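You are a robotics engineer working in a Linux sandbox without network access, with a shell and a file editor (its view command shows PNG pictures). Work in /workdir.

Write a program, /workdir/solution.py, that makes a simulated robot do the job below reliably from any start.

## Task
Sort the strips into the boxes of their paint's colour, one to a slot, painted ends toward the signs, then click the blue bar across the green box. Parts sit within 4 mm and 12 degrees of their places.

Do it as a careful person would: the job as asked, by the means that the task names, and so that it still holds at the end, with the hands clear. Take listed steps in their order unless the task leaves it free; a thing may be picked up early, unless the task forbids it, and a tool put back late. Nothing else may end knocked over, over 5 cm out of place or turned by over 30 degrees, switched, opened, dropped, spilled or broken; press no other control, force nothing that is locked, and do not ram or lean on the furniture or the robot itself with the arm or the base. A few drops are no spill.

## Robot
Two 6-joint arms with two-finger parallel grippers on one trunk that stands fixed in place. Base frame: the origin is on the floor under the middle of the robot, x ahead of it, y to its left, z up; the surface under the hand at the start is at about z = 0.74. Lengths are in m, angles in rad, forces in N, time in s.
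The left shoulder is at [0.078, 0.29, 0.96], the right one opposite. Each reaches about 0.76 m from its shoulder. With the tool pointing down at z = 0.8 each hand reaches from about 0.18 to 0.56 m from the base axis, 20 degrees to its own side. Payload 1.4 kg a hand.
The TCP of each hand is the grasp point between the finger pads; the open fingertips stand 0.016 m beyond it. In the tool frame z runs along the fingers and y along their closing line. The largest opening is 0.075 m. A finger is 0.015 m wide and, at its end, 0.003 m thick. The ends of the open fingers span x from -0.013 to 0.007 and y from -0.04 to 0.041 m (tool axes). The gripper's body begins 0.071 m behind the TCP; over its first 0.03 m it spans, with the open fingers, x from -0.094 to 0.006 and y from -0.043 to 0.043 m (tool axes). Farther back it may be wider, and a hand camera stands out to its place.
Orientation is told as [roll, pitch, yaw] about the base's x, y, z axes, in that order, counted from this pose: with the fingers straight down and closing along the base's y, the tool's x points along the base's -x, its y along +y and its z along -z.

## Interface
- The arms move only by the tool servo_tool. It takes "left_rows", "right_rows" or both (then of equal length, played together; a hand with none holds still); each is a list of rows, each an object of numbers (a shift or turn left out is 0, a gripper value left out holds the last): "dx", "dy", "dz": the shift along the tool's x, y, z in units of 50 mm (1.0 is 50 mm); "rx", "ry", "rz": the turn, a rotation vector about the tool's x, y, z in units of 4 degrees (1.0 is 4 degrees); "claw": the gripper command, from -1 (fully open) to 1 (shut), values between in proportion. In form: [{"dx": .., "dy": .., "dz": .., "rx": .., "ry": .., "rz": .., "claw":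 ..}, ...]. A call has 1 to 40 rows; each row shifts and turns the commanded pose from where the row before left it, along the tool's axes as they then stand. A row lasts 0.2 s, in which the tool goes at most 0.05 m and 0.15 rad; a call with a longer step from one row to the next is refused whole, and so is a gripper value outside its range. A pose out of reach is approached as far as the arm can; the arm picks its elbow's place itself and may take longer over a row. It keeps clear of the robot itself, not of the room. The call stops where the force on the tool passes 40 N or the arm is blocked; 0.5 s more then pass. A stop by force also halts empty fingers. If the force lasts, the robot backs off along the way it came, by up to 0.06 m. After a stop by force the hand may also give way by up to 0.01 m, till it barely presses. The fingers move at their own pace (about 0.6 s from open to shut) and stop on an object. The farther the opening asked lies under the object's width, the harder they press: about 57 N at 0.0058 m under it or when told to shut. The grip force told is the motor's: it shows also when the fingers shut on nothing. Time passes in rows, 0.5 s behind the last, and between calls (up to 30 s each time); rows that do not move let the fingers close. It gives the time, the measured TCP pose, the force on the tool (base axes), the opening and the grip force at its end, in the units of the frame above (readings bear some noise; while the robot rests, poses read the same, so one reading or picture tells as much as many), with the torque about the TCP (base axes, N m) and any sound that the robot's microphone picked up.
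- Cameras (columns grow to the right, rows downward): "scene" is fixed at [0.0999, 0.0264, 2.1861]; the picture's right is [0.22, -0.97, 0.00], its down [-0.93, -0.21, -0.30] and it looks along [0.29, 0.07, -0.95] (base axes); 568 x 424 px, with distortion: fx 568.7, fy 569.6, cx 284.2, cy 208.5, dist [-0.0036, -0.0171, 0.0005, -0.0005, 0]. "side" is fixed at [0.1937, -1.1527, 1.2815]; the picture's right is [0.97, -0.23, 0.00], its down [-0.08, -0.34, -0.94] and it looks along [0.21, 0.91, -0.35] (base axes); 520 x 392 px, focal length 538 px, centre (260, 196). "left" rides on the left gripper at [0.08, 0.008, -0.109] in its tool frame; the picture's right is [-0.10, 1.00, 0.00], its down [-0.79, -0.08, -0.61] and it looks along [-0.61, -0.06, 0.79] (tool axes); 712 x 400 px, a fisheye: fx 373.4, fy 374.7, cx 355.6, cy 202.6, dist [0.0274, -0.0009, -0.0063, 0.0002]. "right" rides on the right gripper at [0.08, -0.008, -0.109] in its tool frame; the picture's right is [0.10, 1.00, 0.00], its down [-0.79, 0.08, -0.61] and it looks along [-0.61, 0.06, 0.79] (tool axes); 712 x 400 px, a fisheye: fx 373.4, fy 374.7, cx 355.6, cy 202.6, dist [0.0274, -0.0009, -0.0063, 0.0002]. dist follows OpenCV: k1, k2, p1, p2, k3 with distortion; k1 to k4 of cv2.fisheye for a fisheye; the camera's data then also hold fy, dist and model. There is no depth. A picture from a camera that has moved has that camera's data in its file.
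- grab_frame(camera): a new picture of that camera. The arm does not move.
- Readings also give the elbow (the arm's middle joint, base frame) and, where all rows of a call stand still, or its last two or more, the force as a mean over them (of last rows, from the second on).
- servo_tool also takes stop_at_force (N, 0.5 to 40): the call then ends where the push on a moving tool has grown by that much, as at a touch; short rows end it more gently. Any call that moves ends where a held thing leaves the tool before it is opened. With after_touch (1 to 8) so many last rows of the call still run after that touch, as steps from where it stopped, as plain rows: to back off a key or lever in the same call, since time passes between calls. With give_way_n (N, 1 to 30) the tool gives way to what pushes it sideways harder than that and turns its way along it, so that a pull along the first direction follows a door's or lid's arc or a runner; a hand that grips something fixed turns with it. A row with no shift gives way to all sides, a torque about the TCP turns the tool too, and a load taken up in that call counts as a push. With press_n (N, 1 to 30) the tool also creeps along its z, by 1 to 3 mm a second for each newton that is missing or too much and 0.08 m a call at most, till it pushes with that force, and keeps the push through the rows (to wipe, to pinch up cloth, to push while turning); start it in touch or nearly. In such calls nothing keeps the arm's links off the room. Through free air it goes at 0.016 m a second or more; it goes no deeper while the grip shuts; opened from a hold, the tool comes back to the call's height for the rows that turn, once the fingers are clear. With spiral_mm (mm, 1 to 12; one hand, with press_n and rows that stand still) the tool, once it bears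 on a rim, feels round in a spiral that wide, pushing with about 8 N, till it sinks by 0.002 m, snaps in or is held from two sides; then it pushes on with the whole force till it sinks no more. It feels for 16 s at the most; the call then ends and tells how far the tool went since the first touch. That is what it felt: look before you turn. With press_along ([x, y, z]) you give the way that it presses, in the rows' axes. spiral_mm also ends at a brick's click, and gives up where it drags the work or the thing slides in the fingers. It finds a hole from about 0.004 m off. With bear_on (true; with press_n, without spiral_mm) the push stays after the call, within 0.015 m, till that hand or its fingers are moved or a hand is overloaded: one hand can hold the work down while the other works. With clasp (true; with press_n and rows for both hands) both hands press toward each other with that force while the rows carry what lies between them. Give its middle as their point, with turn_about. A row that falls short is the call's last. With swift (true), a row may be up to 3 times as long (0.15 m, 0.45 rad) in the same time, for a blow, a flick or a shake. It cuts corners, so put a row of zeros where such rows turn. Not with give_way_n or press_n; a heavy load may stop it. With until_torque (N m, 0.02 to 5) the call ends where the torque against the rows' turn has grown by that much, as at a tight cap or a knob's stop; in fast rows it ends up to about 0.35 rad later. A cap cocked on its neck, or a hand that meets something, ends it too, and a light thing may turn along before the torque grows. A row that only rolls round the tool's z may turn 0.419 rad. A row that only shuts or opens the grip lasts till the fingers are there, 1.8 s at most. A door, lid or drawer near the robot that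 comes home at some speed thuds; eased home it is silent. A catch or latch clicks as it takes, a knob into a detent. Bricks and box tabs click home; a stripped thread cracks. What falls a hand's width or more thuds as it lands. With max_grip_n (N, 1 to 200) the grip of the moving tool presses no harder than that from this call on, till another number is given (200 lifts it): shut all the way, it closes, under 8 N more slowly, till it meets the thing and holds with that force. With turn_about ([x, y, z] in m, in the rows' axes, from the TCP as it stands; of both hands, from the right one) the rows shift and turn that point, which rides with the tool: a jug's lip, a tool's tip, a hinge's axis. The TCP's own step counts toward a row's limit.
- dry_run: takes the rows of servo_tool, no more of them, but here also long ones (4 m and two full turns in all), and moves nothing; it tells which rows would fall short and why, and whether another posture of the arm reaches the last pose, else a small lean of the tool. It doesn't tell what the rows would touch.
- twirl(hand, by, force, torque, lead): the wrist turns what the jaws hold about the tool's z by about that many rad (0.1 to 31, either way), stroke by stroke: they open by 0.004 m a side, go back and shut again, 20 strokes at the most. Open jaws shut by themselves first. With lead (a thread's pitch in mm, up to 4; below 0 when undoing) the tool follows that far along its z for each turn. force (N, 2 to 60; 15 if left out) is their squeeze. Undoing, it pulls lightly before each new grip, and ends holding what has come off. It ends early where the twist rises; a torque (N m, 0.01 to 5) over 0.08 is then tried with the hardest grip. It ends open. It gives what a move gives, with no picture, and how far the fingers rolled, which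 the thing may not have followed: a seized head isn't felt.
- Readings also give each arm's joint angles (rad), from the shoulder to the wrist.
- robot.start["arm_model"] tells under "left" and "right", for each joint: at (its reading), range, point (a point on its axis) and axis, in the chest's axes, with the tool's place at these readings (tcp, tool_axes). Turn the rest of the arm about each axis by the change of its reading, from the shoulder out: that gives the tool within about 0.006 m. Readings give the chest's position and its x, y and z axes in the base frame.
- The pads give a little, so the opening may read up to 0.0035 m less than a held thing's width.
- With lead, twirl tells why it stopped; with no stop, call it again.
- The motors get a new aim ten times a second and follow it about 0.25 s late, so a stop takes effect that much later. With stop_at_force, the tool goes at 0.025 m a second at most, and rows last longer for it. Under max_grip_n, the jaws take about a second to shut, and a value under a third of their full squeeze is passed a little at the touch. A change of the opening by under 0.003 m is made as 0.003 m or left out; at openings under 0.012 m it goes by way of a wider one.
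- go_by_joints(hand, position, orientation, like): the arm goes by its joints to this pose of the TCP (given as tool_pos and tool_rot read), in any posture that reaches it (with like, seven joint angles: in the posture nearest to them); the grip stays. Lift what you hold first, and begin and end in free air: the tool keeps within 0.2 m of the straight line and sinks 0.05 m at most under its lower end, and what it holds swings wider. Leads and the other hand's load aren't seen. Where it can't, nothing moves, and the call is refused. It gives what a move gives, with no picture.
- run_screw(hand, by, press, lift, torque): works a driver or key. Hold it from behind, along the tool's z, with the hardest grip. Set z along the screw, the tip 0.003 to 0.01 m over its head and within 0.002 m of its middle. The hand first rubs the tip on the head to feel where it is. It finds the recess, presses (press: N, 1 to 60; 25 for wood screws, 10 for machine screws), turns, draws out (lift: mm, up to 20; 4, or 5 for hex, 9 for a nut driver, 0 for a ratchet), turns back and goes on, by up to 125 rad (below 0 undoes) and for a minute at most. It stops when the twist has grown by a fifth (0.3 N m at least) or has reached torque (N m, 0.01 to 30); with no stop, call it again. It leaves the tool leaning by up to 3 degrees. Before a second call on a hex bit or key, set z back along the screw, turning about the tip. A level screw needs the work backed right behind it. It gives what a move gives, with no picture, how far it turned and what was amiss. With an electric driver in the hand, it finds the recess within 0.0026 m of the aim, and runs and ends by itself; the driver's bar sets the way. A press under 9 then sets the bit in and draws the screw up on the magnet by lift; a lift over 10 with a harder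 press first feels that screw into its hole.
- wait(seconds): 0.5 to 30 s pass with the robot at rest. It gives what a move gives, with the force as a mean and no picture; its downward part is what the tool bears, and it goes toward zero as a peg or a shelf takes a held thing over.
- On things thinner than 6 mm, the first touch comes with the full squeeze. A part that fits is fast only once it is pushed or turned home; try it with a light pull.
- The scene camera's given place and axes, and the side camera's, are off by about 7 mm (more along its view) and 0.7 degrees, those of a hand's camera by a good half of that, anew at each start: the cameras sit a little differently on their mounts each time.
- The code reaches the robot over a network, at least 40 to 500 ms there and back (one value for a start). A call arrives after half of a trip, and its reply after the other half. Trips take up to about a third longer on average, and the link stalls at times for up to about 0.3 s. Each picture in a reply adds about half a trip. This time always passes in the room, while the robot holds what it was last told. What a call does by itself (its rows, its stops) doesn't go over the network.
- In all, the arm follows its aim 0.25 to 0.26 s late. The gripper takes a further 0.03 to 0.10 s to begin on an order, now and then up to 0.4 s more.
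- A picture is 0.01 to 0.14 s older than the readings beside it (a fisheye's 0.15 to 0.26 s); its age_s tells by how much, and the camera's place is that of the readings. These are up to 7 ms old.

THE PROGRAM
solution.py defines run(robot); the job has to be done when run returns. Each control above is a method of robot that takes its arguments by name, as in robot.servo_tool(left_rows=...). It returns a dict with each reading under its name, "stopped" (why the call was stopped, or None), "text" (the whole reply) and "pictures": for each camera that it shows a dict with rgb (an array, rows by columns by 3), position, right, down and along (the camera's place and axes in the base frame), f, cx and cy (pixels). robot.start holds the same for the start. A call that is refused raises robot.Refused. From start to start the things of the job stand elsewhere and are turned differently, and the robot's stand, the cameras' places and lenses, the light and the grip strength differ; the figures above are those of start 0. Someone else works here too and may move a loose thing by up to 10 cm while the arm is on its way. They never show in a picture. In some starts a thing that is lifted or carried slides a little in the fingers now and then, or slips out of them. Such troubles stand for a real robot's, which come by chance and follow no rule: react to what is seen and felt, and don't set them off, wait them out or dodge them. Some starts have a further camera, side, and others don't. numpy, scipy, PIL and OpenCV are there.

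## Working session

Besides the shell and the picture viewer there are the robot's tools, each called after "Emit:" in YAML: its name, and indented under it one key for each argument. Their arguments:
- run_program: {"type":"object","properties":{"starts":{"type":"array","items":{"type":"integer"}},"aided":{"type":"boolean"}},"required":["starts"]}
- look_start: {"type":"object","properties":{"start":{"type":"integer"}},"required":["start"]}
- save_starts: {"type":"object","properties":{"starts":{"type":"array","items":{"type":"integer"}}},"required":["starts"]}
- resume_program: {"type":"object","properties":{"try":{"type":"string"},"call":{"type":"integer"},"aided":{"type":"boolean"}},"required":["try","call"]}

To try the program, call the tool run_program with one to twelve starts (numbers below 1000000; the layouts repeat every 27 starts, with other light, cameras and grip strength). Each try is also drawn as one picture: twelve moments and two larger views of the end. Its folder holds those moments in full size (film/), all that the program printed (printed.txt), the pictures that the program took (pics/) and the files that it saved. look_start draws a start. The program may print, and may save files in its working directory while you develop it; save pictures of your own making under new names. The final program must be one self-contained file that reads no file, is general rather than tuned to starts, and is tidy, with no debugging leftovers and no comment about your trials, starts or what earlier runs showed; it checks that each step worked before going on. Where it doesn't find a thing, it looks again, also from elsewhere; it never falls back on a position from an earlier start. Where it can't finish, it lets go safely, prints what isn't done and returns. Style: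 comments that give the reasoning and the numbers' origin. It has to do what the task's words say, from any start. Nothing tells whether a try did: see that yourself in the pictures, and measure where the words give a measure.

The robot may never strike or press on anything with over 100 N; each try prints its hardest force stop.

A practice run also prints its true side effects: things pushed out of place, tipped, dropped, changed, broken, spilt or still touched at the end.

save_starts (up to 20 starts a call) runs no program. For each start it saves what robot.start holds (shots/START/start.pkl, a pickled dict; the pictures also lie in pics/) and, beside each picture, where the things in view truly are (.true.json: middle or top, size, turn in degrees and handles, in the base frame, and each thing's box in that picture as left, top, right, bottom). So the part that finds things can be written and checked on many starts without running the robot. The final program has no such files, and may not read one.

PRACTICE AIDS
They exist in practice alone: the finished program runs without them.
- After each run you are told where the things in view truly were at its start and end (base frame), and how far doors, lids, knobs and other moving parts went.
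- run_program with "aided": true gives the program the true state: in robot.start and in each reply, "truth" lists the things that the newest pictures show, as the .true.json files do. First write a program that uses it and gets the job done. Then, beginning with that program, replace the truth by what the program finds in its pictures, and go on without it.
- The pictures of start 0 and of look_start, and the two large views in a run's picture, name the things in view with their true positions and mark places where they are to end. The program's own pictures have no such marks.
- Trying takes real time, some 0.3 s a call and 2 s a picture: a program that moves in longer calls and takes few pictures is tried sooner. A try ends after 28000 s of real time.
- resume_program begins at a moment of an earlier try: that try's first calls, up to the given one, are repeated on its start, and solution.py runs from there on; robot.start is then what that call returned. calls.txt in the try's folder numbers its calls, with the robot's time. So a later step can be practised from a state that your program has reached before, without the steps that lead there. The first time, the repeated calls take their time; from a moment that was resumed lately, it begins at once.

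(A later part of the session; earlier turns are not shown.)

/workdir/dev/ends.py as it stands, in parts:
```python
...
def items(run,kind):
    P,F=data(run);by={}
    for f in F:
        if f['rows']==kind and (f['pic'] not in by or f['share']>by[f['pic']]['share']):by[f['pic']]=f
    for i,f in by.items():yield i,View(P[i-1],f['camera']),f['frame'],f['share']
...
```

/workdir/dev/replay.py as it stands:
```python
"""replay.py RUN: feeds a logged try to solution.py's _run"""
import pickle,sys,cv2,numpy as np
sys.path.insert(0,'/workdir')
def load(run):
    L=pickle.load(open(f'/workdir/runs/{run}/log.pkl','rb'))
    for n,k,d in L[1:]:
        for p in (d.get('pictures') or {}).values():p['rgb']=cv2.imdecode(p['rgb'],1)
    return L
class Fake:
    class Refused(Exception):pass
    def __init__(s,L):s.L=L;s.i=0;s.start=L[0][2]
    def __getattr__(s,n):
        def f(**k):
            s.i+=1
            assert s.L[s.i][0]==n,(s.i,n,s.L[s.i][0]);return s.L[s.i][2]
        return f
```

```bash
cd /workdir; for d in runs/02[0-7]_* ; do [ -f $d/notes.txt ] || continue; echo -n "$(basename $d): "; grep -B3 -A2 'heard snap' $d/notes.txt | tr -s ' ' | cut -c1-100 | tr '\n' '|'; echo; done | cut -c1-420 | head -40; cat dev/t35.py
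```

```text
021_start10: [36 216] press -10.69 [562.44 -19.21 805.01] [-7. -4.4 14.4]|[36 216] press -12.87 [562.58 -19.09 805.18] [-3.1 -1.7 16.4]|[36 218] press -14.14 [562.32 -18.63 804.45] [-2.6 -2.2 20.8]|[36 219] SOUND heard snap|[36 219] TEXT ['heard: snap']|[36 219] press -13.93 [561.32 -19.19 802.24] [-3.1 -1.2 22. ]|--|[50 326] press -10.59 [559.93 -20.37 803.39] [-7.9 -4. 16.3]|[50 327] press -12.36 [559.94 -20.59 803
022_start200: 
022_start205: 
022_start212: [191 999] press -13.94 [616.35 -50.04 804.02] [-5.8 -1.9 19.7]|[191 1000] press -14.93 [616.09 -50.16 803.01] [-8.6 -3.7 20.6]|[191 1001] press -16.48 [616.06 -50.38 802.56] [-9.2 -4. 23.2]|[191 1002] SOUND heard snap|[191 1002] TEXT ['heard: snap']|[191 1002] press -17.96 [615.97 -50.42 802.04] [-9.7 -4.1 24.3]|
022_start216: [181 986] press -9.06 [506.51 57.41 804.68] [-2.5 2.7 17.4]|[181 987] press -10.59 [506.36 57.45 804.21] [-5.7 4.1 18.6]|[181 988] press -12.53 [506.45 57.28 804.15] [-5.1 2.6 19.8]|[181 989] SOUND heard snap|[181 989] TEXT ['heard: snap']|[181 989] press -11.98 [505.64 58.31 801.6 ] [-4.3 2.5 24.7]|
023_start0: 
023_start23: 
024_start298: [188 1247] press -8.79 [562.1 149.51 804.91] [-1.6 0.3 17.5]|[188 1248] press -10.29 [562.1 149.51 804.41] [-7.9 1.7 18.8]|[188 1249] press -11.58 [561.74 149.62 803.7 ] [-2.1 0.8 21.7]|[188 1250] SOUND heard snap|[188 1250] TEXT ['heard: snap']|[188 1250] press -11.62 [560.89 149.94 801.75] [-4.8 1.2 22.2]|
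024_start301: [167 930] press -6.59 [514.51 42.13 805.48] [-1.2 0.6 18.6]|[167 931] press -8.11 [514.62 42.4 805. ] [-2.2 1.6 20.1]|[167 932] press -10.11 [514.35 41.93 805. ] [-6.8 4. 21.6]|[167 933] SOUND heard snap|[167 933] TEXT ['heard: snap']|[167 933] press -11.34 [514.04 41.87 804.23] [-6.8 4. 21.9]|
024_start308: [178 949] press -7.8 [514.25 -14.33 804.78] [-1.8 0.5 17.6]|[178 950] press -9.79 [514.21 -14.38 804.77] [-6. 3.8 16.5]|[178 952] press -11.79 [514.21 -14.38 804.77] [-4.5 3.9 18.7]|[178 953] SOUND heard snap|[178 953] TEXT ['heard: snap']|[178 953] press -13.18 [513.94 -14.18 804.16] [-4.4 2.1 21.1]|
024_start313: [174 960] press -10.58 [507.65 -13.3 806.23] [-4.4 2.6 16.4]|[174 961] press -10.68 [507.13 -12.95 804.33] [-2.1 1.1 20.5]|[174 963] press -12.31 [507.04 -13.1 803.96] [-6.6 3.5 20.3]|[174 964] SOUND heard snap|[174 964] TEXT ['heard: snap']|[174 964] press -13.68 [506.79 -12.9 803.33] [-2.4 1.3 23.6]|
025_start299: 
025_start300: [211 1360] press -11.0 [512.02 -50.31 806.5 ] [-6.6 5.4 15.2]|[211 1361] press -11.62 [511.42 -50.58 805.12] [-3.5 1.3 19.9]|[211 1363] press -13.62 [511.58 -50.52 805.13] [-3.1 3.1 20.1]|[211 1364] SOUND heard snap|[211 1364] TEXT ['heard: snap']|[211 1364] press -15.26 [511.44 -50.41 804.77] [-4.9 3. 20.4]|
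025_start302: [186 1020] press -7.72 [501.44 95.35 805.16] [-1.1 0.7 17.5]|[186 1021] press -9.33 [501.34 95.39 804.77] [-2.9 1.8 20.1]|[186 1022] press -11.03 [501.42 95.36 804.47] [-3.1 0.8 22.8]|[186 1023] SOUND heard snap|[186 1023] TEXT ['heard: snap']|[186 1023] press -11.65 [501.09 96.01 803.09] [-6.2 3.6 23.3]|
025_start303: [180 1083] press -10.78 [508.56 -9.33 805.79] [-4.4 2.4 13.9]|[180 1084] press -11.3 [508.18 -9.06 804.31] [-6.5 4.3 18. ]|[180 1086] press -12.42 [508.16 -8.74 803.43] [-1.7 0.4 22.1]|[180 1087] SOUND heard snap|[180 1087] TEXT ['heard: snap']|[180 1087] press -12.84 [507.63 -8.24 801.85] [-3.2 1.6 22.7]|
025_start304: [159 853] press -7.5 [500.92 90.33 803.53] [-1.8 1.5 17.8]|[159 854] press -9.35 [501.02 89.98 803.38] [-6.6 2.8 18.1]|[159 855] press -11.35 [501.02 89.98 803.38] [-2.5 1.9 19.5]|[159 856] SOUND heard snap|[159 856] TEXT ['heard: snap']|[159 856] press -11.91 [500.35 90.51 801.94] [-4.3 0.9 21.6]|
025_start307: [203 959] press -10.43 [561.67 -19.27 804.73] [-1. -1.7 15.9]|[203 960] press -11.77 [561.8 -19.77 804.07] [-1.6 -1.1 18.5]|[203 961] press -13.13 [561.77 -19.87 803.43] [-3.5 -1. 19.8]|[203 962] SOUND heard snap|[203 962] TEXT ['heard: snap']|[203 962] press -13.64 [561.1 -20.19 801.94] [-4. -1.5 21.6]|
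025_start315: [158 772] press -12.23 [559.64 1.97 805.57] [-8.2 4.9 16.9]|[158 773] press -13.15 [559.92 2.68 804.48] [-3.7 2.6 21.9]|[158 774] press -14.57 [559.75 2.78 803.9 ] [-7.1 5.1 22.6]|[158 775] SOUND heard snap|[158 775] TEXT ['heard: snap']|[158 775] press -14.68 [558.92 2.76 802.02] [-9.5 5.2 24.1]|
025_start316: [168 932] press -12.8 [513.47 -56. 806.42] [-4.1 2.9 16. ]|[168 933] press -12.46 [512.57 -55.48 804.09] [-3.6 3. 22.3]|[168 934] press -15.6 [513.38 -56.13 805.22] [-3.6 3. 20.3]|[168 935] SOUND heard snap|[168 935] TEXT ['heard: snap']|[168 935] press -15.5 [512.42 -55.88 803.12] [-7.9 6.9 24.3]|
026_start305: [167 1035] press -7.11 [523.13 136.53 806.94] [-2.3 1.6 18. ]|[167 1036] press -8.79 [523.2 136.51 806.62] [-3.8 1.9 18.4]|[167 1038] press -8.96 [522.68 136.55 804.79] [-3.5 1.7 22.2]|[167 1039] SOUND heard snap|[167 1039] TEXT ['heard: snap']|[167 1039] press -9.95 [521.86 136.79 803.77] [-2.8 0.7 22.6]|
026_start306: [185 1113] press -8.28 [507.13 102.68 806.71] [-5.7 3.1 16.9]|[185 1114] press -9.93 [506.76 102.83 806.36] [-4.3 1.2 19.2]|[185 1115] press -11.46 [506.61 102.9 805.9 ] [-3.2 2.2 22.6]|[185 1116] SOUND heard snap|[185 1116] TEXT ['heard: snap']|[185 1116] press -12.6 [506.29 103.04 805.04] [-4.4 1.5 24.4]|
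026_start309: [174 843] press -9.38 [552.46 82.48 805.1 ] [-2.9 1.6 14.8]|[174 844] press -10.06 [551.98 82.69 803.79] [-1.9 1.7 18.1]|[174 845] press -11.82 [551.99 82.68 803.54] [-3.7 1.2 18.8]|[174 846] SOUND heard snap|[174 846] TEXT ['heard: snap']|[174 846] press -12.94 [551.6 82.83 802.66] [-3.5 2. 22. ]|
026_start310: [153 931] press -7.16 [515.84 39.12 806.52] [-1.6 -0.7 17.2]|[153 932] press -8.66 [515.75 39.21 806.02] [-2.3 0.4 19.3]|[153 934] press -10.06 [515.65 39.41 805.42] [-3.1 0.6 21.9]|[153 935] SOUND heard snap|[153 935] TEXT ['heard: snap']|[153 935] press -10.76 [515.18 39.59 804.12] [-3.9 1.8 23.3]|
026_start311: [183 895] press -8.75 [559.02 29.77 804.95] [-8.7 4.1 17.7]|[183 896] press -10.11 [558.95 29.81 804.32] [-4.8 1.6 22.7]|[183 897] press -11.86 [559.09 29.79 804.07] [-5.1 3.8 24.8]|[183 898] SOUND heard snap|[183 898] TEXT ['heard: snap']|[183 898] press -12.15 [558.3 30.22 802.35] [-5.9 2.9 26.1]|
026_start312: [182 1073] press -7.21 [515.34 -62.88 805.35] [-1.1 -0.7 17.4]|[182 1074] press -8.7 [515.27 -62.81 804.84] [-4. -2.5 17.7]|[182 1075] press -10.31 [515.15 -62.86 804.44] [-4.5 -1.8 19.2]|[182 1076] SOUND heard snap|[182 1076] TEXT ['heard: snap']|[182 1076] press -11.1 [514.67 -63.12 803.23] [-2.4 -2.2 22.4]|
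026_start326: [160 981] press -8.42 [513.89 52.07 804.54] [-2.6 0.8 18.3]|[160 982] press -10.02 [513.75 52.16 804.15] [-1.5 0.3 20.3]|[160 984] press -12.28 [514.31 51.88 804.41] [-6.8 3.5 21.1]|[160 985] SOUND heard snap|[160 985] TEXT ['heard: snap']|[160 985] press -13.64 [514.08 52. 803.76] [-5.6 3.2 22. ]|
027_start297: [158 787] press -7.86 [510.56 56.16 805.4 ] [-1.8 0.6 16.2]|[158 788] press -9.05 [510.5 56.23 804.59] [-0.9 0.2 18.2]|[158 789] press -9.37 [510.09 56.5 802.91] [-2.9 1.5 21. ]|[158 790] SOUND heard snap|[158 790] TEXT ['heard: snap']|[158 790] press -11.1 [509.83 56.64 802.64] [-6.6 4. 22.8]|
027_start314: [161 948] press -7.63 [506.89 -64.72 804.28] [-5.9 -2.9 17.2]|[161 949] press -9.63 [506.9 -64.74 804.28] [-3.8 -1.9 18.9]|[161 950] press -11.05 [507.07 -64.53 803.71] [-5.8 -2.5 21.1]|[161 951] SOUND heard snap|[161 951] TEXT ['heard: snap']|[161 951] press -12.29 [506.67 -64.69 802.94] [-4.3 -3.1 22.3]|
027_start317: [158 834] press -11.0 [561.02 -15.5 805.54] [-2.9 -3.6 13.6]|[158 835] press -10.67 [559.72 -15.09 803.21] [-3.2 -2.1 18.4]|[158 836] press -11.97 [559.67 -15. 802.51] [-4.2 -2.4 21.4]|[158 837] SOUND heard snap|[158 837] TEXT ['heard: snap']|[158 837] press -12.97 [559.24 -15.53 801.51] [-6.1 -2.9 19.3]|
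027_start318: [166 924] press -8.81 [521.14 83.13 805.65] [-3.1 1. 16.5]|[166 924] press -10.3 [521.17 83.47 805.14] [-2.2 1. 21.3]|[166 926] press -11.79 [520.77 82.87 804.63] [-4.3 1.4 22.3]|[166 927] SOUND heard snap|[166 927] TEXT ['heard: snap']|[166 927] press -12.87 [520.45 83.38 803.71] [-3. 1.3 24.5]|
027_start319: [170 837] press -7.41 [508.84 89.38 806.61] [-2.3 1. 14.3]|[170 838] press -8.71 [508.83 89.74 805.91] [-3.1 0.2 17.7]|[170 839] press -10.47 [508.71 89.76 805.67] [-3.6 2.1 20.1]|[170 840] SOUND heard snap|[170 840] TEXT ['heard: snap']|[170 840] press -11.4 [508.3 89.95 804.61] [-4.5 1.1 21.5]|
027_start320: [180 1062] press -10.0 [615.17 -50.48 802.96] [-5.3 -2.9 19.9]|[180 1063] press -13.31 [615.7 -49.49 804.26] [-11.5 -5.2 18.8]|[180 1064] press -12.9 [615.01 -49.99 801.86] [-7.8 -3.8 23.8]|[180 1065] SOUND heard snap|[180 1065] TEXT ['heard: snap']|[180 1065] press -14.09 [614.66 -50.14 801.04] [-8.7 -4.1 23.3]|
027_start321: [161 1033] press -11.11 [511.97 -8.96 806.06] [-1. 1.2 17.9]|[161 1034] press -11.39 [511.24 -9.23 804.34] [-2.8 2. 19.4]|[161 1036] press -13.01 [511.24 -9.22 803.96] [-4.9 3. 20.6]|[161 1037] SOUND heard snap|[161 1037] TEXT ['heard: snap']|[161 1037] press -13.48 [510.65 -8.68 802.44] [-2. 2.5 23.3]|
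027_start322: [177 1052] press -7.54 [565.81 104. 804.06] [-0.9 0.5 17.2]|[177 1053] press -9.96 [566.16 103.8 804.48] [-2. -0.7 18.9]|[177 1054] press -11.96 [566.16 103.8 804.48] [-3.3 1.8 19.9]|[177 1055] SOUND heard snap|[177 1055] TEXT ['heard: snap']|[177 1055] press -11.99 [565.44 104.04 802.51] [-4.1 1. 21.7]|
027_start323: [154 865] press -6.93 [506.78 108.37 805.32] [-1. 1.5 17.9]|[154 866] press -8.13 [506.46 108.5 804.51] [-3. 2. 18.5]|[154 868] press -9.51 [506.14 108.55 803.9 ] [-2.4 1.5 20.7]|[154 869] SOUND heard snap|[154 869] TEXT ['heard: snap']|[154 869] press -10.93 [505.85 108.57 803.31] [-3.1 1.8 22. ]|
import sys,glob,re;sys.path+=['/workdir','/workdir/dev']
from ov import *
run=sys.argv[1];p0,p1=int(sys.argv[2]),int(sys.argv[3])
line=[l for l in open(f'/workdir/runs/{run}/notes.txt') if 'calibrate' in l][-1]
off=np.array([float(x) for x in re.findall(r'-?\d+\.\d*',line.split('calibrate')[1])]).reshape(2,6)/1000
L=load(run);n=0
aim={}
for name in('left','right'):aim[name]=shift(*L[0][2][name+'_tool_pos'])@turn(*L[0][2][name+'_tool_rot'])@DOWN
for nm,k,d in L[1:]:
    if d.get('pictures'):
        n+=1
        if p0<=n<=p1:print('pic',n)
    for i,name in enumerate(('left','right')):
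        if name+'_rows' in k:
            side=1-2*i
            for r in k[name+'_rows']:aim[name]=aim[name]@from_step(np.array([r[x] for x in('dx','dy','dz','rx','ry','rz')])*ROW_UNITS)
            rd=shift(*d[name+'_tool_pos'])@turn(*d[name+'_tool_rot'])@DOWN
            if d['stopped'] or 'out of reach' in d['text']:aim[name]=rd
            if p0<=n<p1:
                q,sp=joints_for(rd,side);qa=joints_for(aim[name],side)[0]
                print(len(k[name+'_rows']),'tip',(carry(tool_for(q+off[i],side),TIP)*1000).round(1),'aim',(carry(tool_for(qa+off[i],side),TIP)*1000).round(1),'F',np.round(d[name+'_force'],1),'q',q.round(2))
```

```bash
cd /workdir; tail -45 runs/028_start414/calls.txt | cut -c1-200; python dev/t35.py 029_start414 94 96 | cut -c1-150
```

```text
845 1236.3 s servo_tool
846 1236.4 s grab_frame
847 1237.8 s servo_tool
848 1238.8 s servo_tool
849 1238.9 s grab_frame
850 1240.9 s servo_tool
851 1242.3 s servo_tool
852 1243.3 s servo_tool
853 1246.5 s servo_tool
854 1248.1 s servo_tool
855 1248.2 s grab_frame
856 1250.3 s servo_tool
857 1250.4 s grab_frame
858 1252.1 s servo_tool
859 1253.1 s servo_tool
860 1254.1 s servo_tool
861 1255.1 s servo_tool
862 1256.1 s servo_tool
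863 1258.1 s servo_tool
864 1258.2 s grab_frame
865 1261.5 s servo_tool
866 1262.5 s servo_tool
867 1263.5 s servo_tool
868 1266.3 s servo_tool
869 1267.5 s servo_tool
870 1268.7 s servo_tool
871 1273.6 s servo_tool
872 1273.7 s grab_frame
873 1276.0 s servo_tool
874 1277.0 s servo_tool
875 1278.0 s servo_tool
876 1279.0 s servo_tool
877 1280.0 s servo_tool
878 1281.0 s servo_tool
879 1282.0 s servo_tool
880 1283.1 s servo_tool
881 1284.1 s servo_tool
882 1285.2 s servo_tool
883 1286.2 s servo_tool
884 1287.2 s servo_tool
885 1288.2 s servo_tool
886 1289.2 s servo_tool
887 1290.6 s servo_tool
888 1295.0 s servo_tool
889 1295.1 s grab_frame
pic 94
12 tip [509.4 137.1 780.1] aim [511.1 140.7 778.9] F [-3.1  1.8  1.3] q [-0.34  0.86  1.08  1.01 -0.38 -1.23]
2 tip [509.6 136.7 780.9] aim [513.9 136.9 783.8] F [2.1 0.3 0.4] q [-0.34  0.86  1.08  1.01 -0.38 -1.23]
2 tip [511.  136.1 781.7] aim [513.9 136.9 783.8] F [-2.2  1.  -0.2] q [-0.34  0.86  1.08  1.01 -0.38 -1.22]
11 tip [510.8 145.7 782.6] aim [512.8 146.6 781.9] F [-4.4  0.3  0.8] q [-0.33  0.85  1.08  1.02 -0.36 -1.24]
2 tip [510.7 145.9 782.5] aim [512.8 146.6 781.9] F [-3.5 -0.2  0. ] q [-0.33  0.85  1.08  1.02 -0.36 -1.25]
4 tip [513.3 146.8 812.3] aim [515.5 146.9 819.2] F [ 1.3 -0.9 -1.8] q [-0.32  0.81  1.04  1.09 -0.36 -1.25]
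21 tip [512.4 104.2 857.1] aim [518.6 103.1 860.5] F [ 3.4 -1.5 -0.2] q [-0.47  0.73  1.    1.    0.04 -0.  ]
pic 95
8 tip [507.8 104.1 799.4] aim [513.5 104.9 798. ] F [0.4 0.2 2.3] q [-0.47  0.79  1.13  0.82  0.04  0.  ]
2 tip [513.7 105.  798.3] aim [516.6 108.9 798.2] F [-3.9  1.5  0. ] q [-0.47  0.81  1.11  0.81  0.05 -0.  ]
2 tip [509.5 108.6 795.5] aim [511.4 110.  798.9] F [ 3.6 -1.6 -0.4] q [-0.46  0.8   1.12  0.82  0.04 -0.01]
2 tip [510.9 104.1 800. ] aim [513.6 104.2 803.8] F [ 2.6 -1.4 -1.6] q [-0.47  0.8   1.11  0.83  0.04 -0.  ]
2 tip [509.8 103.6 796.2] aim [513.7 104.  795.3] F [-0.3  2.1  1.4] q [-0.47  0.81  1.11  0.82  0.04 -0.  ]
2 tip [509.5 106.9 793.6] aim [515.  107.3 793.2] F [0.2 0.9 1.9] q [-0.47  0.81  1.12  0.82  0.04 -0.01]
2 tip [509.8 106.9 792.8] aim [515.  107.3 791.2] F [ 0.6 -0.7  1. ] q [-0.47  0.81  1.12  0.82  0.04 -0.01]
2 tip [510.  107.1 790.7] aim [515.1 107.4 789.1] F [-0.2  0.   4.4] q [-0.46  0.82  1.12  0.81  0.04 -0.01]
2 tip [510.  107.2 790.4] aim [514.9 107.1 787.1] F [-0.2  0.3  7.1] q [-0.46  0.82  1.12  0.81  0.04 -0.01]
2 tip [509.7 107.  790. ] aim [514.7 106.5 785.1] F [-5.3  2.6  8.6] q [-0.46  0.82  1.12  0.81  0.04 -0.01]
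2 tip [509.3 106.5 789.4] aim [514.4 105.9 783.1] F [-0.9  1.2 11.7] q [-0.47  0.82  1.13  0.81  0.04 -0.01]
2 tip [509.3 106.8 788.8] aim [514.2 105.3 781.1] F [-1.5  0.2 17. ] q [-0.46  0.82  1.13  0.81  0.04 -0.01]
2 tip [508.8 105.2 788.4] aim [514.4 105.9 779.1] F [-5.4  3.5 16.5] q [-0.47  0.82  1.13  0.81  0.05 -0.  ]
2 tip [509.2 106.7 787.9] aim [514.6 106.4 777.1] F [-4.4  2.  18.9] q [-0.47  0.82  1.13  0.8   0.04 -0.  ]
2 tip [509.6 107.4 787.4] aim [514.9 107.2 775.1] F [-6.9  2.2 20.8] q [-0.46  0.82  1.13  0.8   0.04 -0.01]
2 tip [509.1 106.9 787. ] aim [514.6 106.4 773.1] F [-4.5  2.8 26. ] q [-0.47  0.82  1.14  0.79  0.04 -0.  ]
2 tip [508.7 105.9 786.1] aim [514.3 105.8 771.1] F [-6.8  2.6 28.4] q [-0.47  0.82  1.13  0.8   0.04 -0.  ]
2 tip [508.9 105.  790.5] aim [512.5 106.2 788.3] F [ 2.  -0.9  8.2] q [-0.47  0.81  1.14  0.8   0.04 -0.  ]
4 tip [512.8 106.2 821.7] aim [514.1 107.3 827.5] F [ 0.3  0.2 -1.7] q [-0.46  0.78  1.07  0.9   0.04 -0.01]
10 tip [512.3 106.2 854.8] aim [513.4 107.2 857.6] F [-0.6  0.1 -1.8] q [-0.46  0.74  0.99  1.01  0.04 -0.01]
pic 96
```

```bash
cd /workdir; cat > solution.py <<'E'
import numpy as np
from scipy.spatial.transform import Rotation as R
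def run(robot):
    r=robot.start
    print({k:v for k,v in r.items() if k not in('pictures','text','arm_model','truth')})
    for i in range(14):
        M=R.from_euler('xyz',r['left_tool_rot']).as_matrix()@np.diag([-1.,1,-1])
        d=M.T@np.array([0,0,-0.002])/0.05
        r=robot.servo_tool(left_rows=[dict(dx=d[0],dy=d[1],dz=d[2]),{}])
        print(r['left_tool_pos'],r['left_force'],r.get('heard'),r['stopped'])
        if r['left_force'][2]>30 or r.get('heard'):break
    print(r['text'])
E
```

```text
(no output)
```

Emit:
resume_program:
  try: "028_start414"
  call: 874
  aided: true

```text
start 414: the program ran to its end; ended at 1290 s after 13 calls; force stops 1, the hardest at 40 N; side effects: keeper bar is still touched; picture: runs/030_start414/film.png
truly, at the start (base frame, m): yellow-tipped strip middle [0.525, 0.527, 0.766], turned -109.0 degrees; green-tipped strip middle [0.518, 0.506, 0.766], turned -109.0 degrees; green-tipped strip middle [0.511, 0.486, 0.766], turned 71.0 degrees; yellow-tipped strip middle [0.504, 0.465, 0.766], turned -109.0 degrees; green-tipped strip middle [0.496, 0.444, 0.766], turned -109.0 degrees; yellow-tipped strip middle [0.489, 0.423, 0.766], turned 71.0 degrees; yellow-tipped strip middle [0.482, 0.402, 0.766], turned -109.0 degrees; green-tipped strip middle [0.475, 0.382, 0.766], turned -109.0 degrees; green-tipped strip middle [0.485, -0.224, 0.766], turned -67.0 degrees; red-tipped strip middle [0.493, -0.244, 0.766], turned 113.0 degrees; green-tipped strip middle [0.502, -0.264, 0.766], turned -67.0 degrees; green-tipped strip middle [0.511, -0.284, 0.766], turned -67.0 degrees; red-tipped strip middle [0.519, -0.305, 0.766], turned -67.0 degrees; red-tipped strip middle [0.528, -0.325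, 0.766], turned -67.0 degrees; green-tipped strip middle [0.537, -0.345, 0.766], turned 113.0 degrees; red-tipped strip middle [0.545, -0.365, 0.766], turned -67.0 degrees
truly, at the end (base frame, m): yellow-tipped strip middle [0.511, 0.286, 0.766], turned -90.0 degrees; green-tipped strip middle [0.51, 0.167, 0.766], turned -90.0 degrees; green-tipped strip middle [0.509, 0.101, 0.766], turned -90.0 degrees; yellow-tipped strip middle [0.51, 0.264, 0.766], turned -90.0 degrees; green-tipped strip middle [0.509, 0.145, 0.766], turned -90.0 degrees; yellow-tipped strip middle [0.511, 0.22, 0.766], turned -90.0 degrees; yellow-tipped strip middle [0.511, 0.242, 0.766], turned -90.0 degrees; green-tipped strip middle [0.511, 0.123, 0.766], turned -90.0 degrees; green-tipped strip middle [0.51, 0.013, 0.766], turned -90.0 degrees; red-tipped strip middle [0.509, -0.04, 0.766], turned -90.0 degrees; green-tipped strip middle [0.509, 0.035, 0.766], turned -90.0 degrees; green-tipped strip middle [0.509, 0.057, 0.766], turned -90.0 degrees; red-tipped strip middle [0.51, -0.106, 0.766], turned -90.0 degrees; red-tipped strip middle [0.51, -0.084, 0.766], turned -90.0 degrees; green-tipped strip middle [0.509, 0.079, 0.766], turned -90.0 degrees; red-tipped strip middle [0.51, -0.062, 0.766], turned -90.0 degrees
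{'stopped': None, 'time': 1277.0, 'left_tool_pos': [0.5134, 0.0822, 0.8183], 'left_tool_rot': [0.045, -0.402, -0.462], 'left_force': [4.0, -2.5, -0.5], 'left_moment': [0.04, 0.02, -0.02], 'left_opening': 0.0, 'left_grasp_force': 40.9, 'left_joint angles': [0.463, 0.813, 0.0, 1.339, 0.586, 1.616, 0.002], 'left_elbow': [0.2501, 0.205, 1.141], 'right_tool_pos': [0.2351, -0.46, 0.9763], 'right_tool_rot': [0.005, 0.024, 0.016], 'right_force': [0.1, -0.3, 0.2], 'right_moment': [-0.01, 0.02, -0.03], 'right_opening': 0.075, 'right_grasp_force': 0.1, 'right_joint angles': [-0.623, 0.016, 0.0, 1.829, 1.319, 1.581, -0.639], 'right_elbow': [0.0799, -0.3139, 1.224], "left joints allow a turn about the tool's z of": [2.094, -2.094], 'chest position': [-0.0001, -0.0, 0.9601], 'chest axes': [[1.0, 0.0, 0.0], [0.0, 1.0, 0.0], [0.0, 0.0, 1.0]], 'stops so far': '1, the hardest at 40 N'}
[0.5139, 0.0822, 0.8178] [2.9, -2.1, 0.2] None None
[0.5143, 0.0818, 0.8169] [0.0, -0.6, 0.4] None None
[0.5141, 0.0816, 0.8163] [1.6, -1.4, -0.6] None None
[0.5149, 0.0819, 0.8157] [-0.2, -0.8, 0.4] None None
[0.5152, 0.0815, 0.8149] [0.2, -0.6, 1.1] None None
[0.5152, 0.0821, 0.8135] [0.1, -0.1, 5.9] None None
[0.515, 0.0818, 0.8129] [-2.7, 1.0, 5.2] None None
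[0.5149, 0.0817, 0.8125] [-2.0, 1.0, 7.8] None None
[0.5147, 0.0817, 0.812] [-1.9, -0.3, 12.3] None None
[0.5148, 0.082, 0.8115] [-4.5, 1.1, 13.8] None None
[0.5146, 0.0815, 0.8108] [-4.8, 1.3, 17.0] None None
[0.5144, 0.0814, 0.8104] [-3.1, 1.4, 21.2] None None
[0.514, 0.0813, 0.8092] [-3.5, 1.9, 20.1] snap None
time: 1290.1
left_tool_pos: [0.514, 0.0813, 0.8092]
left_tool_rot: [0.041, -0.412, -0.461]
left_force: [-3.5, 1.9, 20.1]
left_moment: [0.06, 0.18, 0.0]
left_opening: 0.0
left_grasp_force: 41.1
left_joint angles: [0.463, 0.822, 0.0, 1.367, 0.541, 1.613, 0.002]
left_elbow: [0.2511, 0.2051, 1.14]
right_tool_pos: [0.2351, -0.46, 0.9763]
right_tool_rot: [0.005, 0.024, 0.016]
right_force: [0.0, 0.3, 0.8]
right_moment: [-0.02, -0.02, -0.01]
right_opening: 0.075
right_grasp_force: 0.1
right_joint angles: [-0.623, 0.016, 0.0, 1.829, 1.319, 1.581, -0.639]
right_elbow: [0.0799, -0.3139, 1.224]
left joints allow a turn about the tool's z of: [2.094, -2.094]
chest position: [-0.0005, -0.0, 0.9601]
chest axes: [[1.0, 0.0, 0.0005], [0.0, 1.0, 0.0], [-0.0005, 0.0, 1.0]]
heard: snap
stops so far: 1, the hardest at 40 N
```

```bash
cd /workdir; cat dev/show.py; sed -n 150,232p runs/029_start414/notes.txt | tr -s ' ' | cut -c1-150
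```

```text
import sys;sys.path+=['/workdir','/workdir/dev']
from replay import *;from tools import sheet
run=sys.argv[1];L=load(run);P=[d for n,k,d in L[1:] if d.get('pictures')]
idx=[int(x) for x in sys.argv[2].split(',')];cols=int(sys.argv[3]) if len(sys.argv)>3 else 3;s=float(sys.argv[4]) if len(sys.argv)>4 else 1
box=[int(x) for x in sys.argv[5].split(',')] if len(sys.argv)>5 else None
ims=[]
for i in idx:
    im=(255*(list(P[i-1]['pictures'].values())[0]['rgb'][...,::-1]/255.)**.75).astype(np.uint8)
    if box:im=im[box[1]:box[3],box[0]:box[2]]
    im=cv2.resize(im,None,fx=s,fy=s,interpolation=cv2.INTER_CUBIC if s>=1 else cv2.INTER_AREA);cv2.putText(im,str(i),(4,20),0,.7,(255,0,255),2);ims.append(im)
sheet(ims,'/workdir/v/a.png',cols,1)
[64 1264] bar:see_lying 0.61 [ 13.45 1.69 -8.81 0.01 -22.2 60.57] [694.95 518.48 747.18]
[65 1265] bar:see_lying 0.64 [-0.18 0.55 -0.71 0. 1.33 1.61] [694.41 518.37 746.44]
[65 1265] bar:see_lying 0.56 [ 4.24 0.56 -6.6 0.01 -2.32 44.01] [696.09 509.27 749.4 ]
[66 1270] bar:see_lying 0.6 [-0.35 0.21 -0.19 0. 0.25 2.12] [694.22 518.01 746.24]
[66 1270] bar:see_lying 0.44 [-11.13 3.8 -2. 0.02 28.54 18.87] [692.87 493.89 754. ]
[66 1271] < press True [690.61 482.56 761. ] [-10.7 -4.5 16.5]
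[67 1271] bar:see_lying 0.62 [ 0.43 -0.88 1.19 0. -2.37 -3.59] [695.06 518.47 747.44]
[67 1271] bar:see_lying 0.62 [ 13.37 1.57 -8.53 0.01 -22.99 60.83] [695.07 518.39 747.47]
[67 1273] STOP stopped in row 2 (left hand): the held thing left the tool; the commanded pose is now the measured one []
[67 1273] TROUBLE play the left arm was stopped
[68 1281] fit:overviews 0.81 [ -3.68 -27.76 10.57 -0.01 0.02 -28.78] [506.61 78.14 756.98]
[68 1281] spot blue [678. 512.] 88.0 0.83
[68 1281] bar:find 0.52 [ -1.02 0.8 -0. -0. -0. -16.83] [677.16 511. 756. ]
[68 1281] spot blue [675. 506.] 88.0 0.87
[69 1286] spot blue [810. -76.] 80.0 0.17
[69 1286] spot blue [633. 491.] 84.0 0.42
[70 1291] spot blue [669. 470.] 80.0 0.3
[70 1291] bar:find 0.31 [ 2.58 1.43 -0. -0. 0. 134.94] [668.04 472.79 756. ]
[70 1291] spot blue [636. 467.] 82.0 0.35
[71 1295] spot blue [675. 509.] 84.0 0.35
[71 1295] bar:find 0.48 [ 4.12 2.47 0.02 -0. -0.01 57.18] [672.97 513.36 756.02]
[71 1295] spot blue [645. 497.] 84.0 0.6
[72 1300] spot blue [ 150. -700.] 0.0 0.0
[72 1300] bar:find 0.0 [0. 0. 0. 0. 0. 0.] [ 150. -700. 756.]
[72 1300] spot blue [ 150. -700.] 0.0 0.0
[73 1306] fit:overviews 0.81 [ -3.68 -27.7 10.66 -0.01 0.02 -28.81] [506.61 78.2 757.08]
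[73 1306] spot blue [678. 512.] 88.0 0.83
[73 1306] bar:find 0.55 [ -1.08 0.87 -0. -0. -0. -15.89] [677.09 510.95 756. ]
[73 1306] > fetch left [677.09 510.95 756. ] [-51.03 3.71 9.66]
[73 1306] > take left [677.09 510.95 756. ] [-51.03 3.71 9.66]
[74 1321] bar:see_lying 0.76 [ 6.81 1.63 -4.99 0. -35.5 14.14] [675.81 517.84 751.01]
[74 1321] bar:see_lying 0.75 [ 8.25 1.44 -5.62 0. -39.35 17.2 ] [676.08 519.26 750.37]
[75 1326] bar:see_lying 0.75 [ 0.28 0.07 -1.03 0. -2.05 4.74] [675.75 518.15 749.99]
[75 1326] bar:see_lying 0.69 [ 7.86 1.81 -5.83 0.01 -34.16 18.21] [675.69 518.89 750.17]
[76 1334] bar:see_lying 0.76 [ 1.41 -0.25 -1.87 0.01 26.16 -6.13] [676.05 519.63 748.18]
[76 1334] bar:see_lying 0.72 [11.7 2.36 -4.95 0. 19.83 4.19] [675.33 522.76 751.05]
[77 1336] bar:see_lying 0.78 [ 0.35 -0.06 -1.88 0.01 1.04 -1.72] [676.13 520. 746.3 ]
[77 1336] bar:see_lying 0.74 [11.76 2.36 -6.87 0.01 20.4 2.72] [675.33 522.81 749.13]
[78 1341] bar:see_lying 0.76 [ 2.95 -0.56 0.06 0.01 -3.81 8.83] [676.81 522.92 746.39]
[78 1341] bar:see_lying 0.72 [12.96 2.31 -6.32 -0. 19.55 5.32] [675.45 524.01 749.68]
[79 1347] bar:see_lying 0.73 [-0.45 1.19 -1.05 0.01 2.27 -2.11] [675.6 522.53 745.33]
[79 1347] bar:see_lying 0.58 [ 12.76 4.11 -3.8 -0.01 -14.69 14.44] [673.64 523.9 752.19]
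[79 1348] < press True [674.26 472.15 760.36] [-1.1 -5. 14.7]
[80 1348] bar:see_lying 0.72 [-0.01 -1.68 0.01 0.01 -1.27 8.13] [677.28 522.46 745.34]
[80 1348] bar:see_lying 0.6 [12.03 2.03 -5.14 0.01 0.2 17.21] [675.68 523.07 750.86]
[81 1358] bar:see_held 0.76 [ 4.85 1.28 -0.5 40.53 -15.13 8.84] [553.52 500.85 821.29]
[81 1358] > put_down left [-40.99 0. 11.4 ]
[81 1358] < free_place [ 269.27 -164.02 756. ] -90.0
[81 1377] < press True [ 270.15 -120.19 770.29] [-0.6 0.6 10.3]
[82 1388] fit:overviews 0.82 [ -3.63 -27.76 11.32 -0.01 0.02 -28.75] [506.65 78.15 757.73]
[82 1388] spot blue [ 267. -160.] 90.0 0.78
[82 1388] bar:find 0.79 [ -0.78 -0.1 -0. 0. -0. -14.79] [ 267.1 -160.78 756. ]
[82 1388] > take left [ 267.1 -160.78 756. ] [-40.99 0. 11.4 ]
[83 1397] bar:see_lying 0.87 [ 10.62 2.01 0.92 -0. -29.26 4.2 ] [ 268.95 -171.43 756.92]
[83 1397] bar:see_lying 0.78 [ 6.93 1.96 0.74 -0. -44.87 3.72] [ 268.95 -167.74 756.74]
[84 1398] bar:see_lying 0.71 [ 5.54 -0.12 -1.2 -0. 6.65 1.22] [ 268.77 -177. 755.89]
[84 1398] bar:see_lying 0.73 [ 19.32 1.87 -0.57 -0.01 -16.27 5.09] [ 268.68 -180.13 755.43]
[85 1400] bar:see_lying 0.69 [ 6.2 -0.03 1.58 0. -11.82 -0.23] [ 268.59 -186.31 757.12]
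[85 1400] bar:see_lying 0.96 [13.6 1.71 -0.79 0. 0.44 2.52] [ 268.6 -174.41 755.21]
[86 1402] bar:see_lying 0.76 [ 0.44 0.84 2.04 0. -33.28 4.58] [ 269.44 -174.86 757.25]
[86 1402] bar:see_lying 0.79 [ 6.77 2.48 -0.2 0. -24.83 7.29] [ 269.47 -167.6 755.8 ]
[87 1404] bar:see_lying 0.71 [ 0.9 -0.76 1.01 0. -23.91 -1.04] [ 268.71 -168.47 756.84]
[87 1404] bar:see_lying 0.8 [ 7.73 1.69 -1.39 -0.02 -29.11 6.34] [ 268.67 -168.54 754.61]
[87 1410] > lay left 0.0
[88 1415] bar:see_held 0.77 [ 1.04 0.34 2.46 3.58 -17.96 4.4 ] [506.47 112.1 820.79]
[88 1415] fit:see_boxes 0.8 [ 1.13 -0.46 1.35 -6.92 7.68 -1.81] [510.41 105.57 747.66]
[89 1417] bar:see_held 0.86 [-1.13 0.23 1.04 2.93 6.22 -1.83] [511.07 112.62 814.54]
[89 1417] fit:see_boxes 0.82 [-0.04 0.1 -0.19 -0.43 -0.13 1.22] [510.36 105.67 747.47]
[90 1422] bar:see_held 0.91 [-1.01 0.02 -0.37 7.71 15.7 -3.3 ] [508.51 111.07 796.04]
[90 1422] fit:see_boxes 0.81 [ 0.64 0.53 -0.95 -0.62 -0.94 1.49] [510.97 106.21 746.52]
[91 1424] bar:see_held 0.83 [ 0.83 -0.05 -0.08 7.17 3.15 -0.27] [511.88 111.53 814.64]
[91 1424] fit:see_boxes 0.82 [-0.63 0.01 -0.4 0.44 1.96 0.21] [510.34 106.19 746.12]
[92 1428] bar:see_held 0.91 [-0.77 0.07 -0.83 3.54 43.37 -0.66] [508.95 111.09 794.07]
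[92 1428] fit:see_boxes 0.82 [ 0.52 0.19 0.29 0.78 -2.01 -0.41] [510.86 106.4 746.4 ]
[93 1430] bar:see_held 0.74 [ 0.67 0.35 0.62 9.01 -22.46 6.9 ] [512.54 110.83 812.35]
[93 1430] fit:see_boxes 0.8 [ 1.31 0.09 1.65 -2.31 -5.35 1.76] [512.17 106.56 748.05]
[94 1437] bar:see_held 0.8 [-0.73 0.14 0.67 1.13 2.05 -1.85] [511.82 112.03 792.6 ]
[94 1437] fit:see_boxes 0.82 [-0.78 -0.45 -0.28 0.65 2.23 -1.96] [511.41 106.08 747.77]
[94 1448] > click left 0
[95 1453] fit:see_boxes 0.88 [-0.91 -0.19 -0.34 6.25 -4.42 4.52] [510.51 105.85 747.43]
[95 1453] bar:click 0.92 [ 1.02 -0.11 -0.67 4.99 -5.59 -3.03] [510.33 105.04 783.07]
[95 1472] < press True [508.92 106.55 803.93] [-6.8 2.6 28.4]
[96 1476] fit:see_boxes 0.88 [ 0.24 -1.06 0.09 -1.78 -0.4 -0.35] [510.8 104.8 747.53]
```

```bash
cd /workdir; python dev/show.py 029_start414 64,67,74,79,81,85 2 1
```

```text
(no output)
```

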